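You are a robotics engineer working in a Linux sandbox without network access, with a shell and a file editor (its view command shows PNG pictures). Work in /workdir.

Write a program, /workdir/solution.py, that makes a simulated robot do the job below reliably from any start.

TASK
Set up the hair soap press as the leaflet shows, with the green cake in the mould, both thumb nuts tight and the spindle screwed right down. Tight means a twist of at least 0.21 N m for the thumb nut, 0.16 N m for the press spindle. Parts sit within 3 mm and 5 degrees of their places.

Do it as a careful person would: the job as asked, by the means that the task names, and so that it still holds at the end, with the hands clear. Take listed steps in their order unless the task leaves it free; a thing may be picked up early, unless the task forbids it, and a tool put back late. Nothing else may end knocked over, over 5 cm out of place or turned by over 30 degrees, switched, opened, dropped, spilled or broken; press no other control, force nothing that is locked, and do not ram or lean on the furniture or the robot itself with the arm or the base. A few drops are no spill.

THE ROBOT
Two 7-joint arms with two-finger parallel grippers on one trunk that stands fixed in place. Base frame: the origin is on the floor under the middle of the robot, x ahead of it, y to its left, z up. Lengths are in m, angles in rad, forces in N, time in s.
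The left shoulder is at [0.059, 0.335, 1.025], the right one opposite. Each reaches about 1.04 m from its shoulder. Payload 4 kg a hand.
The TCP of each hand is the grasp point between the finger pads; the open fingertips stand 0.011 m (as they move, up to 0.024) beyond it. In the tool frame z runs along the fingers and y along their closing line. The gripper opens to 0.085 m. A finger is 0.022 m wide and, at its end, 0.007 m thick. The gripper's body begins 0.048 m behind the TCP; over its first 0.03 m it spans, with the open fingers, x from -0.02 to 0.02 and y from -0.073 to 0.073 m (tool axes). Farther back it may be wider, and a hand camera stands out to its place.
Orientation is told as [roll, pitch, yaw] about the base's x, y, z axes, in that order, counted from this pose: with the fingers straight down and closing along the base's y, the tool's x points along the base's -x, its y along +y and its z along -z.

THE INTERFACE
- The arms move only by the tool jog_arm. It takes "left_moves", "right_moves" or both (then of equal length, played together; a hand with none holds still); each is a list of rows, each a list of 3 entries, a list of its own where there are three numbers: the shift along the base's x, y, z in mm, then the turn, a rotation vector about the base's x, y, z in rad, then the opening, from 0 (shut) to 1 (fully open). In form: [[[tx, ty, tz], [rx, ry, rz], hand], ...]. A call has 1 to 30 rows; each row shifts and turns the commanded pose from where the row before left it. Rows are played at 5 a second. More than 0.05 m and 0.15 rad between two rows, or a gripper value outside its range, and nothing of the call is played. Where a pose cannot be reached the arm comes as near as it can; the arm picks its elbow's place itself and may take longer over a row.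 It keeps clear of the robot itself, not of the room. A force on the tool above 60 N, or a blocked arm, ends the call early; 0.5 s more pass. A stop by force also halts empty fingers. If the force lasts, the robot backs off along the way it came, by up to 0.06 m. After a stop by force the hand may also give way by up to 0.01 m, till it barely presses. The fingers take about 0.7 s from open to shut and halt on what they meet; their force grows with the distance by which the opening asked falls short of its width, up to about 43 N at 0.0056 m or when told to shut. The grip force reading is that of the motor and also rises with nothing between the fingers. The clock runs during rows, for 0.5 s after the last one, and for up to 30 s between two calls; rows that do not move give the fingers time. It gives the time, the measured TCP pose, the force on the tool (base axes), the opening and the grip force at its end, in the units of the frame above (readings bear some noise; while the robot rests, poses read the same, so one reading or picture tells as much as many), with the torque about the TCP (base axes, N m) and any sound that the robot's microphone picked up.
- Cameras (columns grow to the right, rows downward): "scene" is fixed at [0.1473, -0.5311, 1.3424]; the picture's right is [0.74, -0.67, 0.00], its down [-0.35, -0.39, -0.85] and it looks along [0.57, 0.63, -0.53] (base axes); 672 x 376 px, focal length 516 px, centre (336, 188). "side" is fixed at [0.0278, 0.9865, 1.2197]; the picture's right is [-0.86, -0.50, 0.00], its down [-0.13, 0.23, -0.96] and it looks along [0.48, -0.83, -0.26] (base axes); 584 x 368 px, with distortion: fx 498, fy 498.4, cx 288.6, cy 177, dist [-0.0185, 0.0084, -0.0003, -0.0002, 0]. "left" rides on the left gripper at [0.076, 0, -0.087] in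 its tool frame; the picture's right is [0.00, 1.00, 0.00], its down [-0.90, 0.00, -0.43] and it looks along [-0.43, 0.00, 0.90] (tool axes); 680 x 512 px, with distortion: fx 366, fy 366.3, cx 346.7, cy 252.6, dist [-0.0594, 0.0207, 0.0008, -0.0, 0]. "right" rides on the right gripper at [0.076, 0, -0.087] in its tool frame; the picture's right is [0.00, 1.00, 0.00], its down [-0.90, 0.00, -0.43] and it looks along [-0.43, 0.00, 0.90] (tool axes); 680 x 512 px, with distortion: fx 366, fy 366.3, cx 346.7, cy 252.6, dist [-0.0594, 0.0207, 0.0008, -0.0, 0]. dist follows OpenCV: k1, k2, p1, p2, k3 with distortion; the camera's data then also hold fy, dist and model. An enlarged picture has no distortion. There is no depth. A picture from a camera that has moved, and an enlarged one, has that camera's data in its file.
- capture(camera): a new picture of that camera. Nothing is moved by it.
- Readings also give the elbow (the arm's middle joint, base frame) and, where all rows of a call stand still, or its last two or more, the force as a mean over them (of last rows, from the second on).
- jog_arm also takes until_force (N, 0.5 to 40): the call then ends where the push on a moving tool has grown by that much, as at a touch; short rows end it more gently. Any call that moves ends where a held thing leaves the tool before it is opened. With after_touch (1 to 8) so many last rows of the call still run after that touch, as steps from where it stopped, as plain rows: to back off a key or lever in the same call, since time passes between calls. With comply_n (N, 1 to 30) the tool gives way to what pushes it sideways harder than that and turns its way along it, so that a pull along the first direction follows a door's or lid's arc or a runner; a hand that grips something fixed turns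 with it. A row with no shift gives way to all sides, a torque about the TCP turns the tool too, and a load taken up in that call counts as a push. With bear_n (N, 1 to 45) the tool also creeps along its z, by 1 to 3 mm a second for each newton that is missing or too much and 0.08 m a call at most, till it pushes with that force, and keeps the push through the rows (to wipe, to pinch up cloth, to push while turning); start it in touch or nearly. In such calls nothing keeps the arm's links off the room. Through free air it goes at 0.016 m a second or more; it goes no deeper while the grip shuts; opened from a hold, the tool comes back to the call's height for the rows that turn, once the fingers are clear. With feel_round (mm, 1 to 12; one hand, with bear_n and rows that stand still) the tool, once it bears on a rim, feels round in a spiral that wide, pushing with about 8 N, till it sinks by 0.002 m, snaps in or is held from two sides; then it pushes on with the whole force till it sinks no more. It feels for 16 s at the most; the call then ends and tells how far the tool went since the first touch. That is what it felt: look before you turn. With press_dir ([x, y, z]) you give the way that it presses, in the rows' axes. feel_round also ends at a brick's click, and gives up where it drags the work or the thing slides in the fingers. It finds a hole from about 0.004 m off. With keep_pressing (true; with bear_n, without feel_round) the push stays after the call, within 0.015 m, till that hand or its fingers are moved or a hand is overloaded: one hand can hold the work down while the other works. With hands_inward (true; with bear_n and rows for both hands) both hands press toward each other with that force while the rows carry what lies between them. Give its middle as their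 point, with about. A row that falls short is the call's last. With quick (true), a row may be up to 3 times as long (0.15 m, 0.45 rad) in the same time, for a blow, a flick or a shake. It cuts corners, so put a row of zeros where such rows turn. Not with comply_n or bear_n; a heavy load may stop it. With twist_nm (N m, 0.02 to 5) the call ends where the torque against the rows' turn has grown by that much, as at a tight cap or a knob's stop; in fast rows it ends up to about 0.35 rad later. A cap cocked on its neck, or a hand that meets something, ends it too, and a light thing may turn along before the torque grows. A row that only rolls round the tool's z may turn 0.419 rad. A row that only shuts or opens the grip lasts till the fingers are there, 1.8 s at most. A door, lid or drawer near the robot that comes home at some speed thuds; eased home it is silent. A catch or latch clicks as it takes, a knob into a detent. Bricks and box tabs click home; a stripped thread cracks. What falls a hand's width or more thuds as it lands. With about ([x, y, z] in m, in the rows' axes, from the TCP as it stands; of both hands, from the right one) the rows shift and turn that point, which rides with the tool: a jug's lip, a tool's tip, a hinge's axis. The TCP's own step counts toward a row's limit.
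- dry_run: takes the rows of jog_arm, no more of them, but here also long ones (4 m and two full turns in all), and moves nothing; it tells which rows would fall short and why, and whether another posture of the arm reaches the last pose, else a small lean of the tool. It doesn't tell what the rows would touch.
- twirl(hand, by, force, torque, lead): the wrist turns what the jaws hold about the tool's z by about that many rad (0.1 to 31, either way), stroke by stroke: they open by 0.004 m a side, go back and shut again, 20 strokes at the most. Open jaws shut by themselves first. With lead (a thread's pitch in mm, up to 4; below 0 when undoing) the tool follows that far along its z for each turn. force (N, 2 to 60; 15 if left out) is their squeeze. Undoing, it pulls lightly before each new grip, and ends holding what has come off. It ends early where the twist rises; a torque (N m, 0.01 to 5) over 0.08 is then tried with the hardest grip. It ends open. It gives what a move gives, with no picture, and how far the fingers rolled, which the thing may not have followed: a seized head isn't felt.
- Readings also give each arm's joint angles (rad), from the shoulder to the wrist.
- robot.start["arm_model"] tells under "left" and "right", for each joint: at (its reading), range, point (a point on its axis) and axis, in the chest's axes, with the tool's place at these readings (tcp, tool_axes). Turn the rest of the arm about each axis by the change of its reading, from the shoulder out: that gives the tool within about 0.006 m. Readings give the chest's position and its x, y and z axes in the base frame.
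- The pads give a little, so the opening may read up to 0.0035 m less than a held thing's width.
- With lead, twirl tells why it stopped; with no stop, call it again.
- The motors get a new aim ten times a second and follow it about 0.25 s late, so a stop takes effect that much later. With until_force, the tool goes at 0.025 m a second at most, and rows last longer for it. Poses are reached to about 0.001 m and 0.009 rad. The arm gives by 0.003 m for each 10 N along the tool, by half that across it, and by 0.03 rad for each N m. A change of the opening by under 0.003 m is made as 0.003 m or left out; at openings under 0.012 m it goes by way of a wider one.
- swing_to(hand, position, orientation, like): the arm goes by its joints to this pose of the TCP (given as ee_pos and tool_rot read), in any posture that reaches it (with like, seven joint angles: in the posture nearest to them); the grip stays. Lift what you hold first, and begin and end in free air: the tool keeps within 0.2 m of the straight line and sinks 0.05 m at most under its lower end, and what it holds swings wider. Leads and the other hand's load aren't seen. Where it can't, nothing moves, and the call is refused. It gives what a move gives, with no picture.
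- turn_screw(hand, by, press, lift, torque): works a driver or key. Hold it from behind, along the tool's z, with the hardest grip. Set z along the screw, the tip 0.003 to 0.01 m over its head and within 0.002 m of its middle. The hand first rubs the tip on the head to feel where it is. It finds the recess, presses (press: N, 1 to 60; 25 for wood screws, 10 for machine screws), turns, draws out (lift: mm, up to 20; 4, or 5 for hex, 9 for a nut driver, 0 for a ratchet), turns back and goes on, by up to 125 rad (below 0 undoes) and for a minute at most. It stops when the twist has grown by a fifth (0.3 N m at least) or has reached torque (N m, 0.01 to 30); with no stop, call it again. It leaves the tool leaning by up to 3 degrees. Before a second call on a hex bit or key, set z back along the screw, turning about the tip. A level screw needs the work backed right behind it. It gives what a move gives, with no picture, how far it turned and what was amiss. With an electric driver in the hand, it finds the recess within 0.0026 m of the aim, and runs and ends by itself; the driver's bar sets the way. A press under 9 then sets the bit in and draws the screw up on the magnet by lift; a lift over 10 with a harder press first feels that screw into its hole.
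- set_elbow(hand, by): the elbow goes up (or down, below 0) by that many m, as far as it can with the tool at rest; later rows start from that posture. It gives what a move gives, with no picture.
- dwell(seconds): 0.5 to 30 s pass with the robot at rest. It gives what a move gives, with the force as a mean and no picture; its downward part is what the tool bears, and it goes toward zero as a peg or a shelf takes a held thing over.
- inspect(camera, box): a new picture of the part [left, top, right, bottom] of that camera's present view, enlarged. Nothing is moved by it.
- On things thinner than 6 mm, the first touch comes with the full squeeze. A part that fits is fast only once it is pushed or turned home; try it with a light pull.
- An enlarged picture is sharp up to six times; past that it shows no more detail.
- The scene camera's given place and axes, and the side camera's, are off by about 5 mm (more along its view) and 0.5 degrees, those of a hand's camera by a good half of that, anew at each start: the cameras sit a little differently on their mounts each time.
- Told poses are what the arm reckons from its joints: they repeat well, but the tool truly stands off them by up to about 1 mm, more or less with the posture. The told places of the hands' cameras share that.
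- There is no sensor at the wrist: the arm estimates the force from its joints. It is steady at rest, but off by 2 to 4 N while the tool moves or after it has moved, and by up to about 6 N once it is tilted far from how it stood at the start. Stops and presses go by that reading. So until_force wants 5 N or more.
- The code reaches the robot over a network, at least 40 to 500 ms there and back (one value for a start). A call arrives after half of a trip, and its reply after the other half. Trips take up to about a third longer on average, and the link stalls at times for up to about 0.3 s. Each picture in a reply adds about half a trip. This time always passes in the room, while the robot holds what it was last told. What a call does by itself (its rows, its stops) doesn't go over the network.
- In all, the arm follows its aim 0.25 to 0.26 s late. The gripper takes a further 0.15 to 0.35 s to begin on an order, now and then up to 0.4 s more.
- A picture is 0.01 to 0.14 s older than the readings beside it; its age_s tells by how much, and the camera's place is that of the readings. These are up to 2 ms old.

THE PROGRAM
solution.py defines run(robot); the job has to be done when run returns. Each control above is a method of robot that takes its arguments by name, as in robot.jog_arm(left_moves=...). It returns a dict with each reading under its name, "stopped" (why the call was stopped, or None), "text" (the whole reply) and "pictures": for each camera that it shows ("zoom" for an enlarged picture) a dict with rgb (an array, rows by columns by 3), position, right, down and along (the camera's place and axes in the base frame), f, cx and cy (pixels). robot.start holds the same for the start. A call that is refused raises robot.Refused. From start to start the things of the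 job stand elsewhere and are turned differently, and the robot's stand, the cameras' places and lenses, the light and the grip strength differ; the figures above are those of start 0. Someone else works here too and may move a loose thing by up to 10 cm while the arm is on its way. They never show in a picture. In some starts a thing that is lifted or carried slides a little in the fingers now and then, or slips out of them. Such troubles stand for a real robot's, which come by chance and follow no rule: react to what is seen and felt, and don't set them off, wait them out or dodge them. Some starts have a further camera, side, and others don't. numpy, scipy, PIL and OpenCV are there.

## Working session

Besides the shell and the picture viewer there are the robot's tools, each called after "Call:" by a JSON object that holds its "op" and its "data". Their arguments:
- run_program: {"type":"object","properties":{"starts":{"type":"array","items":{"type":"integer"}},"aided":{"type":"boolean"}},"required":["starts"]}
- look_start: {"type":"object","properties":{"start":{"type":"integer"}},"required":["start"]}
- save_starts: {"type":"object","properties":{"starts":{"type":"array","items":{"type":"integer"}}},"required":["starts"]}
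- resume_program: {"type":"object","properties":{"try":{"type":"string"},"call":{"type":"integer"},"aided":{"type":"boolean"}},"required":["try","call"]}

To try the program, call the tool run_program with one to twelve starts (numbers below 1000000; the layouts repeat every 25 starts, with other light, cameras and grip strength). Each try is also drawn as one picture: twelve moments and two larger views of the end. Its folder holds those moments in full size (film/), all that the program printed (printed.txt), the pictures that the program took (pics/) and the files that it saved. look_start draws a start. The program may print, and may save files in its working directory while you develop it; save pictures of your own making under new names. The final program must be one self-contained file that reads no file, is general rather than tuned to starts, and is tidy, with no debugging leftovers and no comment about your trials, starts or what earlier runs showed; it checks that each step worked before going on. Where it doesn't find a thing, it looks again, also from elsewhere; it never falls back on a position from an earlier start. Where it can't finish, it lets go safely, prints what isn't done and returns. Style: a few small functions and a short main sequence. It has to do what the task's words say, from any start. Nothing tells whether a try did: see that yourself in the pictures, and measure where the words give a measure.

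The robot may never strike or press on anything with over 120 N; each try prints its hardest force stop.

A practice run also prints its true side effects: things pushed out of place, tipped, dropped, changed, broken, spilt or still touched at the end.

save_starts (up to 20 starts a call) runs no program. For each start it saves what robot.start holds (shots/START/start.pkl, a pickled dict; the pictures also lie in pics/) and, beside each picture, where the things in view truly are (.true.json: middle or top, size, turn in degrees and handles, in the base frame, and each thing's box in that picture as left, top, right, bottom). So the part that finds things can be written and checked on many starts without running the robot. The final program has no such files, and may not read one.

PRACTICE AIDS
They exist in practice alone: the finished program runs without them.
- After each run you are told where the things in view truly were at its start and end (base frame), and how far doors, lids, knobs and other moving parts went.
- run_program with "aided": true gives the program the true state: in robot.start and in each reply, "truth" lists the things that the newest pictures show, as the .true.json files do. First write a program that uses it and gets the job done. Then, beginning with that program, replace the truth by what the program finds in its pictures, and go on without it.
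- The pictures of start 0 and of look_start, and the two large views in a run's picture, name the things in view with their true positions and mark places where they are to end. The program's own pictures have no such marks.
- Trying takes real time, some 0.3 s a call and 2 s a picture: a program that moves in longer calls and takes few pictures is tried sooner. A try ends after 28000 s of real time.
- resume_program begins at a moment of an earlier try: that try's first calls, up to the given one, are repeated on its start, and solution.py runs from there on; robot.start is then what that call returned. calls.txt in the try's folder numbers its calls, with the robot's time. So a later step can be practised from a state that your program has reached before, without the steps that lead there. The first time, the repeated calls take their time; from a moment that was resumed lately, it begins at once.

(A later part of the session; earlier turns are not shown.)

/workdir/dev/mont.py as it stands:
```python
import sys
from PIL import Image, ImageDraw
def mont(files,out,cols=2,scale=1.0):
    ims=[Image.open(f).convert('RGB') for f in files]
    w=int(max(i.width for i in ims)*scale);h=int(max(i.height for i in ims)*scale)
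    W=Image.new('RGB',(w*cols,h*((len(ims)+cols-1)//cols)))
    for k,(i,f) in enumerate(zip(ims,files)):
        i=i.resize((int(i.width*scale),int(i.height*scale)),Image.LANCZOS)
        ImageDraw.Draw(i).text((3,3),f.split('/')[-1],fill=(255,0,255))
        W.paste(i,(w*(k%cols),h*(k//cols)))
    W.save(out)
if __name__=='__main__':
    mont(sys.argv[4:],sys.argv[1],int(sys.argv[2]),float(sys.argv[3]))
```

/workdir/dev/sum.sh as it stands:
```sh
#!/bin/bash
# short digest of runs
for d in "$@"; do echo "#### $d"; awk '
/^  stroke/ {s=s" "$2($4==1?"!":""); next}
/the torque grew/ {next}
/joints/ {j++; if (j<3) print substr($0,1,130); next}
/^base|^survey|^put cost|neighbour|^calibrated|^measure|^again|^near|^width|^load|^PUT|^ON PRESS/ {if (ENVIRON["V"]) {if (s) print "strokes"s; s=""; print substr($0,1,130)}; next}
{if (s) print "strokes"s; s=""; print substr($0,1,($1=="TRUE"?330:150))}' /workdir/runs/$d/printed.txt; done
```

Call:
{"op": "run_program", "data": {"starts": [3,0,1], "aided": true}}

```text
start 3: the program ran to its end; ended at 246 s after 107 calls; force stops 0; side effects: none; picture: runs/030_start3/film.png
truly, at the start (base frame, m): press base middle [0.706, 0.02, 0.808], turned -91.0 degrees; flower die middle [0.565, 0.211, 0.763], turned 158.0 degrees; mould ring middle [0.713, 0.175, 0.776], turned -91.0 degrees; soap cake middle [0.647, 0.216, 0.765], turned -2.0 degrees; press piston middle [0.751, 0.276, 0.769], turned -109.0 degrees; press bridge middle [0.548, 0.016, 0.761], turned -85.0 degrees; thumb nut middle [0.539, -0.137, 0.761], turned 124.0 degrees; thumb nut middle [0.657, -0.187, 0.761], turned 72.0 degrees; press spindle middle [0.747, -0.258, 0.759], turned -75.0 degrees; shampoo bar middle [0.638, -0.29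, 0.755], turned -94.0 degrees; parts stand middle [0.724, -0.16, 0.766], turned -91.0 degrees; green mailer left inner wall middle [0.658, -0.401, 0.746], turned to 0.0 degrees (shut 90.0, open 0.0); hair oil carton middle [0.758, -0.291, 0.756], turned -84.0 degrees; green mailer left wall top middle [0.658, -0.435, 0.746], turned to 0.0 degrees (shut 90.0, open 0.0); green mailer left front ear middle [0.572, -0.48, 0.746], turned to -0.0 degrees (shut 90.0, open 0.0); green mailer left outer wall middle [0.658, -0.47, 0.746], turned to -0.0 degrees (shut 90.0, open 0.0)
truly, at the end (base frame, m): press base middle [0.706, 0.02, 0.808], turned -91.0 degrees; flower die middle [0.706, 0.019, 0.772], turned 134.0 degrees; mould ring middle [0.795, 0.168, 0.776], turned -89.0 degrees; soap cake middle [0.647, 0.216, 0.765], turned -2.0 degrees; press piston middle [0.751, 0.276, 0.769], turned -109.0 degrees; press bridge middle [0.548, 0.016, 0.761], turned -85.0 degrees; thumb nut middle [0.539, -0.137, 0.761], turned 124.0 degrees; thumb nut middle [0.657, -0.187, 0.761], turned 72.0 degrees; press spindle middle [0.747, -0.258, 0.759], turned -75.0 degrees; green mailer left front ear middle [0.572, -0.48, 0.746], turned to -0.0 degrees (shut 90.0, open 0.0); green mailer front wall middle [0.57, -0.6, 0.746], turned to 0.0 degrees (shut 90.0, open 0.0); green mailer left outer wall middle [0.658, -0.47, 0.746], turned to -0.0 degrees (shut 90.0, open 0.0); green mailer left wall top middle [0.658, -0.435, 0.746], turned to 0.0 degrees (shut 90.0, open 0.0); green mailer left inner wall middle [0.658, -0.401, 0.746], turned to 0.0 degrees (shut 90.0, open 0.0); green mailer middle [0.658, -0.6, 0.746], turned -90.0 degrees; green mailer left back ear middle [0.745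, -0.48, 0.746], turned to 0.0 degrees (shut 90.0, open 0.0)
truly, parts that move: green mailer left inner wall turns from 90 (shut) to 0 (open) degrees: 0 at the start, 0 to 0 on the way, 0 at the end; green mailer left wall top turns from 90 (shut) to 0 (open) degrees: 0 at the start, 0 to 0 on the way, 0 at the end; green mailer left front ear turns from 90 (shut) to 0 (open) degrees: -0 at the start, -0 to -0 on the way, -0 at the end; green mailer left outer wall turns from 90 (shut) to 0 (open) degrees: -0 at the start, -0 to -0 on the way, -0 at the end; green mailer front wall turns from 90 (shut) to 0 (open) degrees: 0 at the start, 0 to 0 on the way, 0 at the end; green mailer left back ear turns from 90 (shut) to 0 (open) degrees: 0 at the start, 0 to 0 on the way, 0 at the end
rel [-0.4  0.2  9.6] yaw -0.15
=== checkpoint 2 calls 48 time 128.1 real 120 cpu 41
measure mould ring 0.81 [714 175 775] tilt 0.0 err [ 0.7 -0.2 -0.7] tilt 0
plan mould ring cost 0.25 left grip 1 lean 12 [ -2.02 -11.83   4.  ]
again mould ring 0.03 [714 178 775] tilt 0.0 err [-81.5  10.3  -0.7] tilt 0 rel [-0.1  3.4  0. ] yaw -0.02
Trouble: the mould ring has been moved.
base press base 0.72 [707  20 808] tilt 0.0 err [ 0.6 -0.5  0.2] tilt 0 rel [ 0.1 -0.1  0. ] yaw 0.08
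ON PRESS mould ring 0.62 [707  19 769] tilt 3.6 err [ -88.  -148.6   -7.3] tilt 0 rel [ 0.9 -1.3 -7.6] yaw -0.09
measure mould ring 0.55 [708  18 766] tilt 4.1 err [ -87.  -150.   -10.3] tilt 0
Trouble: no grip reaches both the mould ring and its place.
base press base 0.74 [707  20 808] tilt 0.0 err [ 0.5 -0.3 -0.3] tilt 0 rel [ 0.2  0.1 -0.5] yaw -0.08
ON PRESS mould ring 0.56 [707  19 774] tilt 0.0 err [ -88.4 -148.9   -2.4] tilt 0 rel [-0.6 -0.  -2.3] yaw -1.02
measure mould ring 0.00 [708  19 754] tilt 2.6 err [ -87.3 -148.9  -22.4] tilt 0
Trouble: the mould ring is not where it was.
base press base 0.73 [706  19 808] tilt 0.0 err [ 0.5 -0.8 -0.3] tilt 0 rel [-0.5  0.1 -0. ] yaw -0.18
ON PRESS mould ring 0.62 [707  19 770] tilt 3.6 err [ -87.8 -149.2   -6. ] tilt 0 rel [ 0.7 -1.5 -5.9] yaw 0.94
measure mould ring 0.00 [707  19 753] tilt 0.0 err [ -87.8 -149.4  -22.7] tilt 0
Trouble: the mould ring is not where it was.
base press base 0.73 [706  20 808] tilt 0.0 err [ 0.3 -0.4 -0. ] tilt 0 rel [0.4 0.2 0.3] yaw 0.19
ON PRESS mould ring 0.62 [707  19 768] tilt 3.5 err [ -88.1 -148.8   -7.9] tilt 0 rel [ 0.5 -1.6 -8. ] yaw 0.46
measure mould ring 0.00 [707  19 757] tilt 0.0 err [ -88.5 -148.9  -18.9] tilt 0
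Trouble: the mould ring is not where it was.
base press base 0.74 [706  19 808] tilt 0.0 err [ 0.5 -0.7  0.2] tilt 0 rel [-0.3 -0.2  0.2] yaw 0.00
ON PRESS mould ring 0.63 [707  19 769] tilt 3.8 err [ -88.2 -148.8   -6.5] tilt 0 rel [ 1.1 -1.1 -6.9] yaw 0.86
measure mould ring 0.00 [707  19 753] tilt 0.0 err [ -88.2 -149.5  -23.4] tilt 0
Trouble: the mould ring is not where it was.
base press base 0.73 [706  19 808] tilt 0.0 err [ 0.4 -0.6  0.3] tilt 0 rel [0.  0.1 0. ] yaw -0.11
ON PRESS mould ring 0.62 [707  19 771] tilt 3.9 err [ -88.  -149.    -5.3] tilt 0 rel [ 0.9 -1.3 -5.6] yaw 0.68
Stopped: the mould ring is not in its place. Not done: mould ring, soap cake, press piston, press bridge, thumb nut, thumb nut, press spindle.
=== checkpoint 2 calls 107 time 245.5 real 187 cpu 54

start 0: the program ran to its end; ended at 1990 s after 707 calls; force stops 0; side effects: none; picture: runs/030_start0/film.png
truly, at the start (base frame, m): press base middle [0.714, -0.005, 0.808], turned -88.0 degrees; flower die middle [0.552, 0.172, 0.763], turned 88.0 degrees; mould ring middle [0.719, 0.179, 0.776], turned -90.0 degrees; soap cake middle [0.52, 0.066, 0.765], turned -153.0 degrees; press piston middle [0.729, 0.267, 0.77], turned -54.0 degrees; press bridge middle [0.588, 0.024, 0.761], turned -90.0 degrees; thumb nut middle [0.585, -0.125, 0.761], turned -5.0 degrees; thumb nut middle [0.591, -0.186, 0.761], turned 134.0 degrees; press spindle middle [0.717, -0.242, 0.766], turned -162.0 degrees; shampoo bar middle [0.638, -0.29, 0.755], turned -94.0 degrees
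truly, at the end (base frame, m): press base middle [0.714, -0.005, 0.808], turned -88.0 degrees; flower die middle [0.715, -0.006, 0.772], turned 94.0 degrees; mould ring middle [0.714, -0.007, 0.793], turned -110.0 degrees; soap cake middle [0.714, -0.008, 0.792], turned -164.0 degrees; press piston middle [0.714, -0.007, 0.819], turned -76.0 degrees; press bridge middle [0.714, -0.005, 0.846], turned -88.0 degrees; thumb nut middle [0.711, 0.065, 0.86], turned 1.0 degrees; thumb nut middle [0.716, -0.075, 0.86], turned 118.0 degrees; press spindle middle [0.714, -0.005, 0.862], turned 7.0 degrees; green mailer left front ear middle [0.572, -0.48, 0.746], turned to -0.0 degrees (shut 90.0, open 0.0); green mailer front wall middle [0.57, -0.6, 0.746], turned to 0.0 degrees (shut 90.0, open 0.0); green mailer left outer wall middle [0.658, -0.47, 0.746], turned to -0.0 degrees (shut 90.0, open 0.0); green mailer left wall top middle [0.658, -0.435, 0.746], turned to 0.0 degrees (shut 90.0, open 0.0); green mailer left inner wall middle [0.658, -0.401, 0.746], turned to 0.0 degrees (shut 90.0, open 0.0); green mailer middle [0.658, -0.6, 0.746], turned -90.0 degrees; green mailer right front ear middle [0.572, -0.72, 0.746], turned to -0.0 degrees (shut 90.0, open 0.0)
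truly, parts that move: green mailer left inner wall turns from 90 (shut) to 0 (open) degrees: 0 at the start, 0 to 0 on the way, 0 at the end; green mailer left front ear turns from 90 (shut) to 0 (open) degrees: -0 at the start, -0 to -0 on the way, -0 at the end; green mailer left wall top turns from 90 (shut) to 0 (open) degrees: 0 at the start, 0 to 0 on the way, 0 at the end; green mailer left outer wall turns from 90 (shut) to 0 (open) degrees: -0 at the start, -0 to -0 on the way, -0 at the end; green mailer front wall turns from 90 (shut) to 0 (open) degrees: 0 at the start, 0 to 0 on the way, 0 at the end; green mailer right front ear turns from 90 (shut) to 0 (open) degrees: -0 at the start, -0 to -0 on the way, -0 at the end; green mailer left back ear turns from 90 (shut) to 0 (open) degrees: 0 at the start, 0 to 0 on the way, 0 at the end
0, 0], [2.0, -70.0, 52.0, 0]], 'spindle': [[0.0, 0.0, 64.0, 0]], 'board': [[64.0, 28.0, -59.0, 0]]}
strokes left lean 24 [ 32.6 -87.4]
base press base 0.43 [714  -5 809] tilt 0.0 err [ 0.3 -0.1  0.6] tilt 0 rel [-0.2 -0.3  0.1] yaw 0.06
ON PRESS press spindle 0.63 [715  -5 872] tilt 0.0 err [ 0.5 -0.  -0.1] tilt 0 rel [ 0.1 -0.2 90.1] yaw -57.20
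  stroke 120 stop 0 at 0.37 z 8.6 [-5.  -4.2 -0.2]
  stroke 120 stop 0 at 0.37 z 7.9 [-5.1 -1.7  1.4]
  stroke 120 stop 0 at 0.37 z 7.3 [-4.1 -2.3  0.9]
  stroke 120 stop 0 at 0.37 z 6.6 [-3.8 -2.  -2.2]
  stroke 120 stop 0 at 0.37 z 5.9 [-2.8 -1.6  0.7]
  stroke 120 stop 0 at 0.37 z 5.3 [-4.  -1.4  2.9]
   [stop 642] stopped in row 10 (left hand): the torque grew by the amount asked; the commanded pose is now the measured one
  stroke 66 stop 1 at 0.37 z 4.6 [-1.6 -1.8  1.6]
  stroke 120 stop 0 at 0.37 z 4.2 [-4.5 -1.6 -2. ]
  stroke 120 stop 0 at 0.37 z 3.6 [-2.3 -3.4  0.8]
  stroke 120 stop 0 at 0.37 z 2.9 [-2.6 -2.6  0.4]
  stroke 120 stop 0 at 0.37 z 2.2 [-3.3 -0.1  2.2]
  stroke 120 stop 0 at 0.37 z 1.6 [-2.4 -3.3 -0.4]
  stroke 120 stop 0 at 0.37 z 0.9 [-5.5 -0.3  0.3]
  stroke 120 stop 0 at 0.37 z 0.2 [-2.8 -2.4 -0.1]
  stroke 120 stop 0 at 0.37 z 0.0 [-2.5 -1.2 -0.7]
  stroke 120 stop 0 at 0.37 z 0.0 [-3.  -1.5 -2. ]
  stroke 120 stop 0 at 0.37 z 0.0 [-1.8 -2.5  1.4]
  stroke 120 stop 0 at 0.37 z 0.0 [-6.7  0.1  0. ]
   [stop 690] stopped in row 7 (left hand): the torque grew by the amount asked; the commanded pose is now the measured one
  stroke 47 stop 1 at 0.37 z 0.0 [-0.6 -0.5 -0.9]
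   [stop 694] stopped in row 2 (left hand): the torque grew by the amount asked; the commanded pose is now the measured one
  stroke 3 stop 1 at 0.19 z 0.0 [-0.2 -1.7 -0.4]
   [stop 698] stopped in row 2 (left hand): the torque grew by the amount asked; the commanded pose is now the measured one
  stroke 0 stop 1 at 0.19 z 0.0 [-0.5  0.5  0.3]
base press base 0.39 [715  -4 808] tilt 0.0 err [0.6 0.6 0. ] tilt 0 rel [ 0.7 -0.3 -0.6] yaw -0.26
ON PRESS press spindle 0.64 [714  -4 862] tilt 0.0 err [0.5 0.6 0.4] tilt 0 rel [ 0.   0.1 81.1] yaw -54.93
=== checkpoint 9 calls 707 time 1990.2 real 1322 cpu 225
TRUE {'base': [[0.0, 0.0, 0.0, 0]], 'die': [[1.0, -1.0, -36.0, 0]], 'ring': [[0.0, -2.0, -15.0, 0]], 'cake': [[0.0, -3.0, -16.0, 0]], 'piston': [[0.0, -2.0, 11.0, 0]], 'bridge': [[0.0, 0.0, 38.0, 0]], 'nut': [[-3.0, 70.0, 52.0, 0], [2.0, -70.0, 52.0, 0]], 'spindle': [[0.0, 0.0, 54.0, 0]], 'board': [[64.0, 28.0, -59.0, 0]]}

start 1: the program ran to its end; ended at 1430 s after 576 calls; force stops 0; side effects: none; picture: runs/030_start1/film.png
truly, at the start (base frame, m): press base middle [0.714, -0.029, 0.808], turned -86.0 degrees; flower die middle [0.711, 0.232, 0.761], turned -114.0 degrees; mould ring middle [0.709, 0.126, 0.776], turned -86.0 degrees; soap cake middle [0.616, 0.121, 0.765], turned 166.0 degrees; press piston middle [0.554, 0.222, 0.767], turned 16.0 degrees; press bridge middle [0.59, -0.037, 0.761], turned -86.0 degrees; thumb nut middle [0.542, -0.108, 0.761], turned -41.0 degrees; thumb nut middle [0.572, -0.219, 0.761], turned -169.0 degrees; press spindle middle [0.692, -0.184, 0.769], turned 76.0 degrees; shampoo bar middle [0.638, -0.34, 0.755], turned -94.0 degrees
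truly, at the end (base frame, m): press base middle [0.715, -0.029, 0.808], turned -86.0 degrees; flower die middle [0.715, -0.029, 0.772], turned -144.0 degrees; mould ring middle [0.716, -0.029, 0.793], turned -112.0 degrees; soap cake middle [0.715, -0.029, 0.792], turned 150.0 degrees; press piston middle [0.716, -0.03, 0.819], turned 0.0 degrees; press bridge middle [0.716, -0.029, 0.846], turned -87.0 degrees; thumb nut middle [0.711, 0.041, 0.86], turned 0.0 degrees; thumb nut middle [0.719, -0.099, 0.86], turned 163.0 degrees; press spindle middle [0.716, -0.029, 0.862], turned -153.0 degrees; green mailer left front ear middle [0.571, -0.53, 0.746], turned to -0.0 degrees (shut 90.0, open 0.0); green mailer left wall top middle [0.658, -0.485, 0.746], turned to 0.0 degrees (shut 90.0, open 0.0); green mailer left outer wall middle [0.658, -0.52, 0.746], turned to -0.0 degrees (shut 90.0, open 0.0); green mailer left inner wall middle [0.658, -0.451, 0.746], turned to 0.0 degrees (shut 90.0, open 0.0); green mailer front wall middle [0.57, -0.65, 0.746], turned to 0.0 degrees (shut 90.0, open 0.0); shampoo bar middle [0.638, -0.34, 0.755], turned -94.0 degrees; green mailer middle [0.658, -0.65, 0.746], turned -90.0 degrees
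truly, parts that move: green mailer left inner wall turns from 90 (shut) to 0 (open) degrees: 0 at the start, 0 to 0 on the way, 0 at the end; green mailer left wall top turns from 90 (shut) to 0 (open) degrees: 0 at the start, 0 to 0 on the way, 0 at the end; green mailer left front ear turns from 90 (shut) to 0 (open) degrees: -0 at the start, -0 to -0 on the way, -0 at the end; green mailer left outer wall turns from 90 (shut) to 0 (open) degrees: -0 at the start, -0 to -0 on the way, -0 at the end; green mailer front wall turns from 90 (shut) to 0 (open) degrees: 0 at the start, 0 to 0 on the way, 0 at the end
nt 9t calls 489 time 1186.0 real 834 cpu 154
TRUE {'base': [[0.0, 0.0, 0.0, 0]], 'die': [[0.0, 0.0, -36.0, 0]], 'ring': [[1.0, -1.0, -15.0, 0]], 'cake': [[0.0, 0.0, -16.0, 0]], 'piston': [[1.0, -1.0, 11.0, 0]], 'bridge': [[0.0, 0.0, 38.0, 0]], 'nut': [[-5.0, 70.0, 52.0, 0], [4.0, -70.0, 52.0, 0]], 'spindle': [[0.0, 0.0, 64.0, 0]], 'board': [[64.0, 4.0, -59.0, 0]]}
strokes right lean 24 [ 95.07 -44.93]
base press base 0.47 [715 -28 809] tilt 0.0 err [-0.4  1.1  0.9] tilt 0 rel [ 0.1  0.1 -0.3] yaw -0.36
ON PRESS press spindle 0.66 [715 -28 872] tilt 0.0 err [ 0.1  1.2 -0. ] tilt 0 rel [ 0.1 -0.6 89.8] yaw -100.11
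  stroke 140 stop 0 at 0.37 z 8.3 [-1.7 -2.4  0.7]
  stroke 140 stop 0 at 0.37 z 7.5 [-4.2 -1.9 -1. ]
  stroke 140 stop 0 at 0.37 z 6.8 [-3.3 -1.9 -0.6]
  stroke 140 stop 0 at 0.37 z 6.0 [-4.2 -0.9 -1.9]
  stroke 140 stop 0 at 0.37 z 5.2 [-5.4 -3.7 -1.2]
  stroke 140 stop 0 at 0.37 z 4.4 [-5.2 -3.3 -0.4]
  stroke 140 stop 0 at 0.37 z 3.6 [-4.  -1.6  0.2]
  stroke 140 stop 0 at 0.37 z 2.9 [-0.5 -0.6  0. ]
  stroke 140 stop 0 at 0.37 z 2.1 [-1.3 -2.3 -3.1]
  stroke 140 stop 0 at 0.37 z 1.3 [-1.7 -1.1  0.5]
  stroke 140 stop 0 at 0.37 z 0.5 [-1.9 -1.4 -1.7]
  stroke 140 stop 0 at 0.37 z 0.0 [-1.8 -2.5  0. ]
  stroke 140 stop 0 at 0.37 z 0.0 [-2.5 -1.1 -3.6]
  stroke 140 stop 0 at 0.37 z 0.0 [-3.2 -2.5 -0.6]
  stroke 140 stop 0 at 0.37 z 0.0 [-3.6 -2.6 -0.9]
   [stop 559] stopped in row 10 (right hand): the torque grew by the amount asked; the commanded pose is now the measured one
  stroke 60 stop 1 at 0.37 z 0.0 [-0.2 -1.7 -0.6]
   [stop 563] stopped in row 2 (right hand): the torque grew by the amount asked; the commanded pose is now the measured one
  stroke 0 stop 1 at 0.19 z 0.0 [-1.2 -2.2  0.7]
   [stop 567] stopped in row 2 (right hand): the torque grew by the amount asked; the commanded pose is now the measured one
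  stroke 1 stop 1 at 0.19 z 0.0 [-1.7  0.1  0.7]
base press base 0.50 [715 -28 809] tilt 0.0 err [-0.3  1.4  0.8] tilt 0 rel [ 0.3 -0.2 -0.2] yaw 0.16
ON PRESS press spindle 0.66 [715 -27 862] tilt 0.0 err [-0.7  1.7 -0.2] tilt 0 rel [ 0.2 -0.6 79.9] yaw -36.33
=== checkpoint 9 calls 576 time 1430.4 real 1015 cpu 158
TRUE {'base': [[0.0, 0.0, 0.0, 0]], 'die': [[0.0, 0.0, -36.0, 0]], 'ring': [[1.0, 0.0, -15.0, 0]], 'cake': [[0.0, 0.0, -16.0, 0]], 'piston': [[1.0, -1.0, 11.0, 0]], 'bridge': [[1.0, 0.0, 38.0, 0]], 'nut': [[-4.0, 70.0, 52.0, 0], [4.0, -70.0, 52.0, 0]], 'spindle': [[1.0, 0.0, 54.0, 0]], 'board': [[65.0, 4.0, -59.0, 0]]}
```

```bash
cd /workdir; dev/sum.sh 030_start0 030_start1
```

```text
#### 030_start0
=== checkpoint 1 calls 20 time 42.0 real 75 cpu 37
plan flower die cost 0.26 right grip 1 lean 12 [ 7.93 -9.01 -4.51]
plan flower die cost 0.25 right grip 1 lean 12 [10.42 -6.66 -0.47]
=== checkpoint 2 calls 56 time 156.3 real 132 cpu 43
plan mould ring cost 0.51 left grip 1 lean 12 [ -3.28 -11.54  -2.53]
=== checkpoint 3 calls 84 time 221.0 real 165 cpu 47
plan soap cake cost 0.24 right grip 1 lean 12 [ 8.37 -8.6   3.17]
plan soap cake cost 0.24 right grip 1 lean 12 [ 7.57 -9.31 -1.96]
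=== checkpoint 4 calls 116 time 298.6 real 207 cpu 55
plan press piston cost 0.40 left grip 1 lean 12 [ -0.97 -11.96   1.13]
=== checkpoint 5 calls 144 time 362.4 real 241 cpu 59
TRUE {'base': [[0.0, 0.0, 0.0, 0]], 'die': [[1.0, -1.0, -36.0, 0]], 'ring': [[0.0, -2.0, -15.0, 0]], 'cake': [[0.0, -3.0, -16.0, 0]], 'piston': [[0.0, -2.0, 11.0, 0]], 'board': [[64.0, 28.0, -59.0, 0]]}
plan press bridge cost 1.19 left grip 3 lean 36 [-36.     0.23 -60.61]
=== checkpoint 6 calls 166 time 413.5 real 271 cpu 62
plan thumb nut cost 0.24 left grip 1 lean 12 [-7.72 -9.19  1.11]
plan thumb nut cost 0.29 left grip 1 lean 12 [-5.09 -2.41  8.81]
=== checkpoint 7t calls 198 time 489.2 real 316 cpu 72
strokes left lean 12 [ 47.5 -92.5]
strokes 140 140 140 140 140 140 140 140 140 140 140 140 140 140 140 82! 85! 140 17! 18! 2!
=== checkpoint 7 calls 294 time 785.2 real 504 cpu 75
plan thumb nut cost 0.24 right grip 1 lean 12 [  3.64 -11.43   1.9 ]
=== checkpoint 8t calls 322 time 850.8 real 546 cpu 83
strokes right lean 12 [ 91.69 -48.31]
strokes 140 140 140 140 140 140 140 140 140 140 140 140 140 140 140 81! 9! 14! 6! 8!
=== checkpoint 8 calls 414 time 1118.7 real 724 cpu 86
plan press spindle cost 1.30 right grip 9 lean 50 [ 42.91  -3.78 -68.89]
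Trouble: the press spindle has been moved.
Trouble: the press spindle is not on the press.
plan press spindle cost 1.73 right grip 11 lean 60 [ 32.17   1.64 -75.53]
Trouble: the press spindle has been moved.
Trouble: the press spindle is not on the press.
plan press spindle cost 1.76 right grip 13 lean 70 [ 22.97  -3.41 -75.94]
Trouble: the press spindle does not go in.
Trouble: the press spindle is not on the press.
plan press spindle cost 1.98 right grip 15 lean 80 [ 13.15  -5.68 -77.64]
Trouble: the press spindle has been moved.
Trouble: the press spindle is not on the press.
plan press spindle cost 2.15 right grip 11 lean 60 [ 32.05  -1.45 -74.81]
=== checkpoint 9t calls 606 time 1678.2 real 1121 cpu 221
TRUE {'base': [[0.0, 0.0, 0.0, 0]], 'die': [[1.0, -1.0, -36.0, 0]], 'ring': [[0.0, -1.0, -15.0, 0]], 'cake': [[0.0, -2.0, -16.0, 0]], 'piston': [[0.0, -1.0, 11.0, 0]], 'bridge': [[0.0, 0.0, 38.0, 0]], 'nut': [[-3.0, 70.0, 52.0, 0], [2.0, -70.0, 52.0, 0]], 'spindle': [[0.0, 0.0, 64.0, 0]], 'board': [[64.0, 28.0, -59.0, 0]]}
strokes left lean 24 [ 32.6 -87.4]
strokes 120 120 120 120 120 120 66! 120 120 120 120 120 120 120 120 120 120 120 47! 3! 0!
=== checkpoint 9 calls 707 time 1990.2 real 1322 cpu 225
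TRUE {'base': [[0.0, 0.0, 0.0, 0]], 'die': [[1.0, -1.0, -36.0, 0]], 'ring': [[0.0, -2.0, -15.0, 0]], 'cake': [[0.0, -3.0, -16.0, 0]], 'piston': [[0.0, -2.0, 11.0, 0]], 'bridge': [[0.0, 0.0, 38.0, 0]], 'nut': [[-3.0, 70.0, 52.0, 0], [2.0, -70.0, 52.0, 0]], 'spindle': [[0.0, 0.0, 54.0, 0]], 'board': [[64.0, 28.0, -59.0, 0]]}
#### 030_start1
=== checkpoint 1 calls 20 time 35.3 real 74 cpu 37
plan flower die cost 0.66 left grip 1 lean 12 [-15.58 -13.09   2.37]
=== checkpoint 2 calls 48 time 118.9 real 116 cpu 40
plan mould ring cost 0.50 left grip 2 lean 24 [ -8.61 -22.4   -3.16]
=== checkpoint 3 calls 70 time 161.0 real 144 cpu 44
plan soap cake cost 0.24 right grip 1 lean 12 [ 7.77 -9.14  1.15]
plan soap cake cost 0.24 right grip 1 lean 12 [ 7.59 -9.3  -0.15]
=== checkpoint 4 calls 102 time 223.8 real 181 cpu 51
plan press piston cost 0.48 left grip 2 lean 24 [-22.06 -26.11   4.3 ]
=== checkpoint 5 calls 130 time 279.3 real 214 cpu 56
TRUE {'base': [[0.0, 0.0, 0.0, 0]], 'die': [[1.0, 0.0, -36.0, 0]], 'ring': [[1.0, 0.0, -15.0, 0]], 'cake': [[1.0, 0.0, -16.0, 0]], 'piston': [[1.0, -1.0, 11.0, 0]], 'board': [[65.0, 5.0, -59.0, 0]]}
plan press bridge cost 1.10 left grip 3 lean 36 [-35.92  -2.42 -51.62]
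plan press bridge cost 1.10 left grip 3 lean 36 [-35.93  -2.27 -51.78]
=== checkpoint 6 calls 160 time 341.3 real 251 cpu 61
plan thumb nut cost 0.24 left grip 1 lean 12 [-7.74 -9.17  2.36]
plan thumb nut cost 0.24 left grip 1 lean 12 [-1.94 -1.98 -3.16]
Trouble: the thumb nut has been moved.
Trouble: the thumb nut is not on the press.
plan thumb nut cost 0.58 left grip 2 lean 24 [-23.74  -3.51 -39.31]
plan thumb nut cost 0.64 left grip 2 lean 24 [-23.99   0.79 -49.6 ]
=== checkpoint 7t calls 231 time 508.7 real 361 cpu 104
strokes left lean 24 [ 45.62 -94.38]
strokes 140 140 140 140 140 140 140 140 140 140 140 140 140 140 140 131! 15! 41! 22! 0!
=== checkpoint 7 calls 323 time 755.0 real 536 cpu 107
Trouble: the thumb nut is not where it was.
Trouble: the thumb nut is not on the press.
plan thumb nut cost 0.24 right grip 1 lean 12 [  2.82 -11.66   0.83]
=== checkpoint 8t calls 375 time 879.7 real 626 cpu 140
strokes right lean 12 [ 89.79 -50.21]
strokes 140 140 140 140 140 140 140 140 140 140 140 140 140 140 140 100! 5! 11! 1! 4!
=== checkpoint 8 calls 467 time 1131.6 real 796 cpu 144
plan press spindle cost 1.67 right grip 2 lean 24 [  24.4   -34.67 -137.44]
=== checkpoint 9t calls 489 time 1186.0 real 834 cpu 154
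TRUE {'base': [[0.0, 0.0, 0.0, 0]], 'die': [[0.0, 0.0, -36.0, 0]], 'ring': [[1.0, -1.0, -15.0, 0]], 'cake': [[0.0, 0.0, -16.0, 0]], 'piston': [[1.0, -1.0, 11.0, 0]], 'bridge': [[0.0, 0.0, 38.0, 0]], 'nut': [[-5.0, 70.0, 52.0, 0], [4.0, -70.0, 52.0, 0]], 'spindle': [[0.0, 0.0, 64.0, 0]], 'board': [[64.0, 4.0, -59.0, 0]]}
strokes right lean 24 [ 95.07 -44.93]
strokes 140 140 140 140 140 140 140 140 140 140 140 140 140 140 140 60! 0! 1!
=== checkpoint 9 calls 576 time 1430.4 real 1015 cpu 158
TRUE {'base': [[0.0, 0.0, 0.0, 0]], 'die': [[0.0, 0.0, -36.0, 0]], 'ring': [[1.0, 0.0, -15.0, 0]], 'cake': [[0.0, 0.0, -16.0, 0]], 'piston': [[1.0, -1.0, 11.0, 0]], 'bridge': [[1.0, 0.0, 38.0, 0]], 'nut': [[-4.0, 70.0, 52.0, 0], [4.0, -70.0, 52.0, 0]], 'spindle': [[1.0, 0.0, 54.0, 0]], 'board': [[65.0, 4.0, -59.0, 0]]}
```

```bash
cd /workdir; V=1 dev/sum.sh 030_start0 | awk '/checkpoint 8 /,/checkpoint 9t/' | grep -v "^survey [^p]\|^survey pa\|^base" ; ls runs/030_start0/v*spindle* | tr '\n' ' '
```

```text
=== checkpoint 8 calls 414 time 1118.7 real 724 cpu 86
measure press spindle 0.27 [ 718 -242  771] tilt 88.6 err [1.4 0.2 5.4] tilt 90
  neighbour hair oil carton 0.81 [ 759 -285  754] tilt 0.0 err [ 0.7  0.3 -2.3] tilt 0
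plan press spindle cost 1.30 right grip 9 lean 50 [ 42.91  -3.78 -68.89]
again press spindle 0.09 [ 717 -244  771] tilt 88.6 err [-0.3 -2.1  5.4] tilt 90 rel [ 0.  -0.3  1.7] yaw -0.11
Trouble: the press spindle has been moved.
ON PRESS press spindle 0.08 [725   3 883] tilt 24.9 err [  8.3 245.  117.1] tilt 90 rel [ 15.2 -19.3 104.5] yaw -93.57
Trouble: the press spindle is not on the press.
survey press base 0.16 [714  -5 807] tilt 0.0 err [-0.   0.4 -1.4] tilt 0
survey press spindle 0.31 [ 717 -242  766] tilt 90.4 err [ 0.2  0.4 -0. ] tilt 90
measure press spindle 0.39 [ 717 -242  766] tilt 91.0 err [ 0.2  0.3 -0.1] tilt 90
  neighbour hair oil carton 0.80 [ 759 -285  754] tilt 0.0 err [ 0.8  0.4 -1.6] tilt 0
plan press spindle cost 1.73 right grip 11 lean 60 [ 32.17   1.64 -75.53]
again press spindle 0.19 [ 719 -243  766] tilt 91.0 err [ 1.5 -1.4 -0.1] tilt 90 rel [0.5 0.6 2. ] yaw 0.00
Trouble: the press spindle has been moved.
ON PRESS press spindle 0.07 [718  -6 864] tilt 13.2 err [  0.7 236.   98.3] tilt 90 rel [ -2.8 -10.2  83.6] yaw -97.38
Trouble: the press spindle is not on the press.
survey press base 0.19 [714  -5 807] tilt 0.0 err [ 0.1  0.  -1.1] tilt 0
survey press spindle 0.22 [ 730 -258  763] tilt 65.2 err [ 13.5 -15.7  -2.7] tilt 90
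measure press spindle 0.26 [ 721 -240  767] tilt 90.6 err [3.9 2.  0.6] tilt 90
  neighbour shampoo bar 0.83 [ 638 -289  753] tilt 0.0 err [-0.1  0.7 -1.5] tilt 0
  neighbour hair oil carton 0.81 [ 758 -284  754] tilt 0.0 err [ 0.3  0.8 -1.7] tilt 0
plan press spindle cost 1.76 right grip 13 lean 70 [ 22.97  -3.41 -75.94]
again press spindle 0.37 [ 717 -243  767] tilt 90.6 err [ 0.2 -1.   0.6] tilt 90 rel [-1.6 -4.1  1.7] yaw 0.00
width 0.0409 tool error [ 0.28 -0.39 -0.17] grip 42.0
put cost 0.00 [ 26.21 -64.89  -4.86]
load load 0.51 shift [-0.52  0.03  0.63] tilt [-0.01  0.2  -0.04] width 0.0409  TRUE [-0.29  0.4   0.97] tilt 0 vs 0.2
near press bridge 0.45 [713   0 847] tilt 0.0 err [-0.8  4.6  0.5] tilt 0 rel [ 4.   0.4 -0. ] yaw 0.21
put cost 0.00 [ 31.27 -62.39  -0.48]
PUT 6 True [0.04 0.03 6.47] [ 0.3  4.  -1.1]
PUT 12 True [0.04 0.13 6.37] [ 0.   4.2 -0.1]
put cost 0.00 [ 31.27 -62.39  -0.48]
load load 0.52 shift [ 0.03  0.   -0.02] tilt [-0.05  0.06 -0.13] width 0.0409  TRUE [-0.07 -0.32 -0.25] tilt 0 vs 0.2
near press bridge 0.36 [714   2 847] tilt 0.0 err [0.1 7.  0.5] tilt 0 rel [ 2.3 -1.  -0. ] yaw -0.45
put cost 0.00 [ 30.84 -62.54  -1.15]
PUT 6 True [0.6  0.16 6.39] [-0.5  4.4 -0.7]
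PUT 12 True [ 0.2  -0.04  6.29] [-1.1  4.  -0.1]
put cost 0.00 [ 30.84 -62.54  -1.15]
load load 0.52 shift [-0.07 -0.01  0.12] tilt [-0.05  0.34 -0.13] width 0.0409  TRUE [-0.49 -0.01 -0.08] tilt 1 vs 0.4
near press bridge 0.40 [714   0 847] tilt 0.0 err [-0.2  5.   0.5] tilt 0 rel [-2.   0.3  0. ] yaw 0.07
put cost 0.00 [ 31.02 -62.07  -0.86]
PUT 6 True [0.28 0.06 6.2 ] [-0.6  2.8  0.5]
PUT 12 False [ 0.38 -0.04  6.  ] [-4.8  3.7  9.9]
Trouble: the press spindle does not go in.
ON PRESS press spindle 0.08 [721  -1 883] tilt 6.5 err [ -0.9 237.7 117.8] tilt 90 rel [  0.8  -9.1 100. ] yaw -84.70
Trouble: the press spindle is not on the press.
survey press base 0.17 [714  -5 808] tilt 0.0 err [-0.2  0.3 -0.2] tilt 0
survey press spindle 0.32 [ 721 -238  765] tilt 90.4 err [-0.5  0.6  0.3] tilt 90
measure press spindle 0.40 [ 722 -238  765] tilt 90.7 err [-0.1  0.5 -0. ] tilt 90
  neighbour hair oil carton 0.81 [ 759 -284  753] tilt 0.0 err [ 1.2  0.6 -3. ] tilt 0
plan press spindle cost 1.98 right grip 15 lean 80 [ 13.15  -5.68 -77.64]
again press spindle 0.18 [ 721 -239  765] tilt 90.7 err [-0.6  0.1 -0. ] tilt 90 rel [-0.5 -0.6  0.3] yaw -0.00
Trouble: the press spindle has been moved.
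ON PRESS press spindle 0.07 [718  -6 863] tilt 14.5 err [ -3.7 233.2  98.3] tilt 90 rel [ -2.6 -10.7  83.4] yaw -97.80
Trouble: the press spindle is not on the press.
survey press base 0.20 [714  -5 807] tilt 0.0 err [-0.1  0.3 -1.1] tilt 0
survey press spindle 0.26 [ 721 -239  766] tilt 90.1 err [-0.8  0.5  1.2] tilt 90
measure press spindle 0.38 [ 722 -239  765] tilt 89.8 err [-0.2  0.  -0.2] tilt 90
  neighbour hair oil carton 0.82 [ 759 -285  754] tilt 0.0 err [ 0.6  0.1 -2.1] tilt 0
plan press spindle cost 2.15 right grip 11 lean 60 [ 32.05  -1.45 -74.81]
again press spindle 0.20 [ 721 -243  765] tilt 89.8 err [-1.1 -3.8 -0.2] tilt 90 rel [-0.1 -3.4  3.4] yaw 0.00
width 0.0423 tool error [-0.1  -0.54  1.19] grip 42.8
put cost 0.00 [ 33.69 -50.45   3.79]
load load 0.38 shift [-2.3   0.23  0.36] tilt [ 0.09 -0.11  0.17] width 0.0423  TRUE [-3.52 -0.36  1.49] tilt 2 vs 0.2
near press bridge 0.44 [714  -7 847] tilt 0.0 err [-0.2 -1.7  1.2] tilt 0 rel [-2.3  0.2 -0. ] yaw -0.51
put cost 0.00 [ 29.84 -52.93  -0.24]
PUT 6 False [-0.17  0.28  0.24] [-2.   6.1  1.7]
ON PRESS press spindle 0.65 [714  -5 872] tilt 0.0 err [ 0.3 -0.1  0.4] tilt 0 rel [-0.2 -0.3 90.7] yaw -57.05
=== checkpoint 9t calls 606 time 1678.2 real 1121 cpu 221
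runs/030_start0/v071_spindle.jpg runs/030_start0/v073_spindle.jpg runs/030_start0/v077_spindle.jpg runs/030_start0/v079_spindle.jpg runs/030_start0/v083_spindle.jpg runs/030_start0/v085_spindle.jpg runs/030_start0/v088_spindle.jpg runs/030_start0/v091_spindle.jpg runs/030_start0/v094_spindle.jpg runs/030_start0/v098_spindle.jpg runs/030_start0/v100_spindle.jpg runs/030_start0/v104_spindle.jpg runs/030_start0/v106_spindle.jpg runs/030_start0/v109_spindle.jpg runs/030_start0/v111_spindle.jpg runs/030_start0/v113_spindle.jpg 
```

```bash
cd /workdir; python3 dev/mont.py /tmp/m.png 4 0.55 runs/030_start0/v0{71,77,83,85,86,98}*.jpg runs/030_start0/v1{04,07}*.jpg
```

```text
(no output)
```

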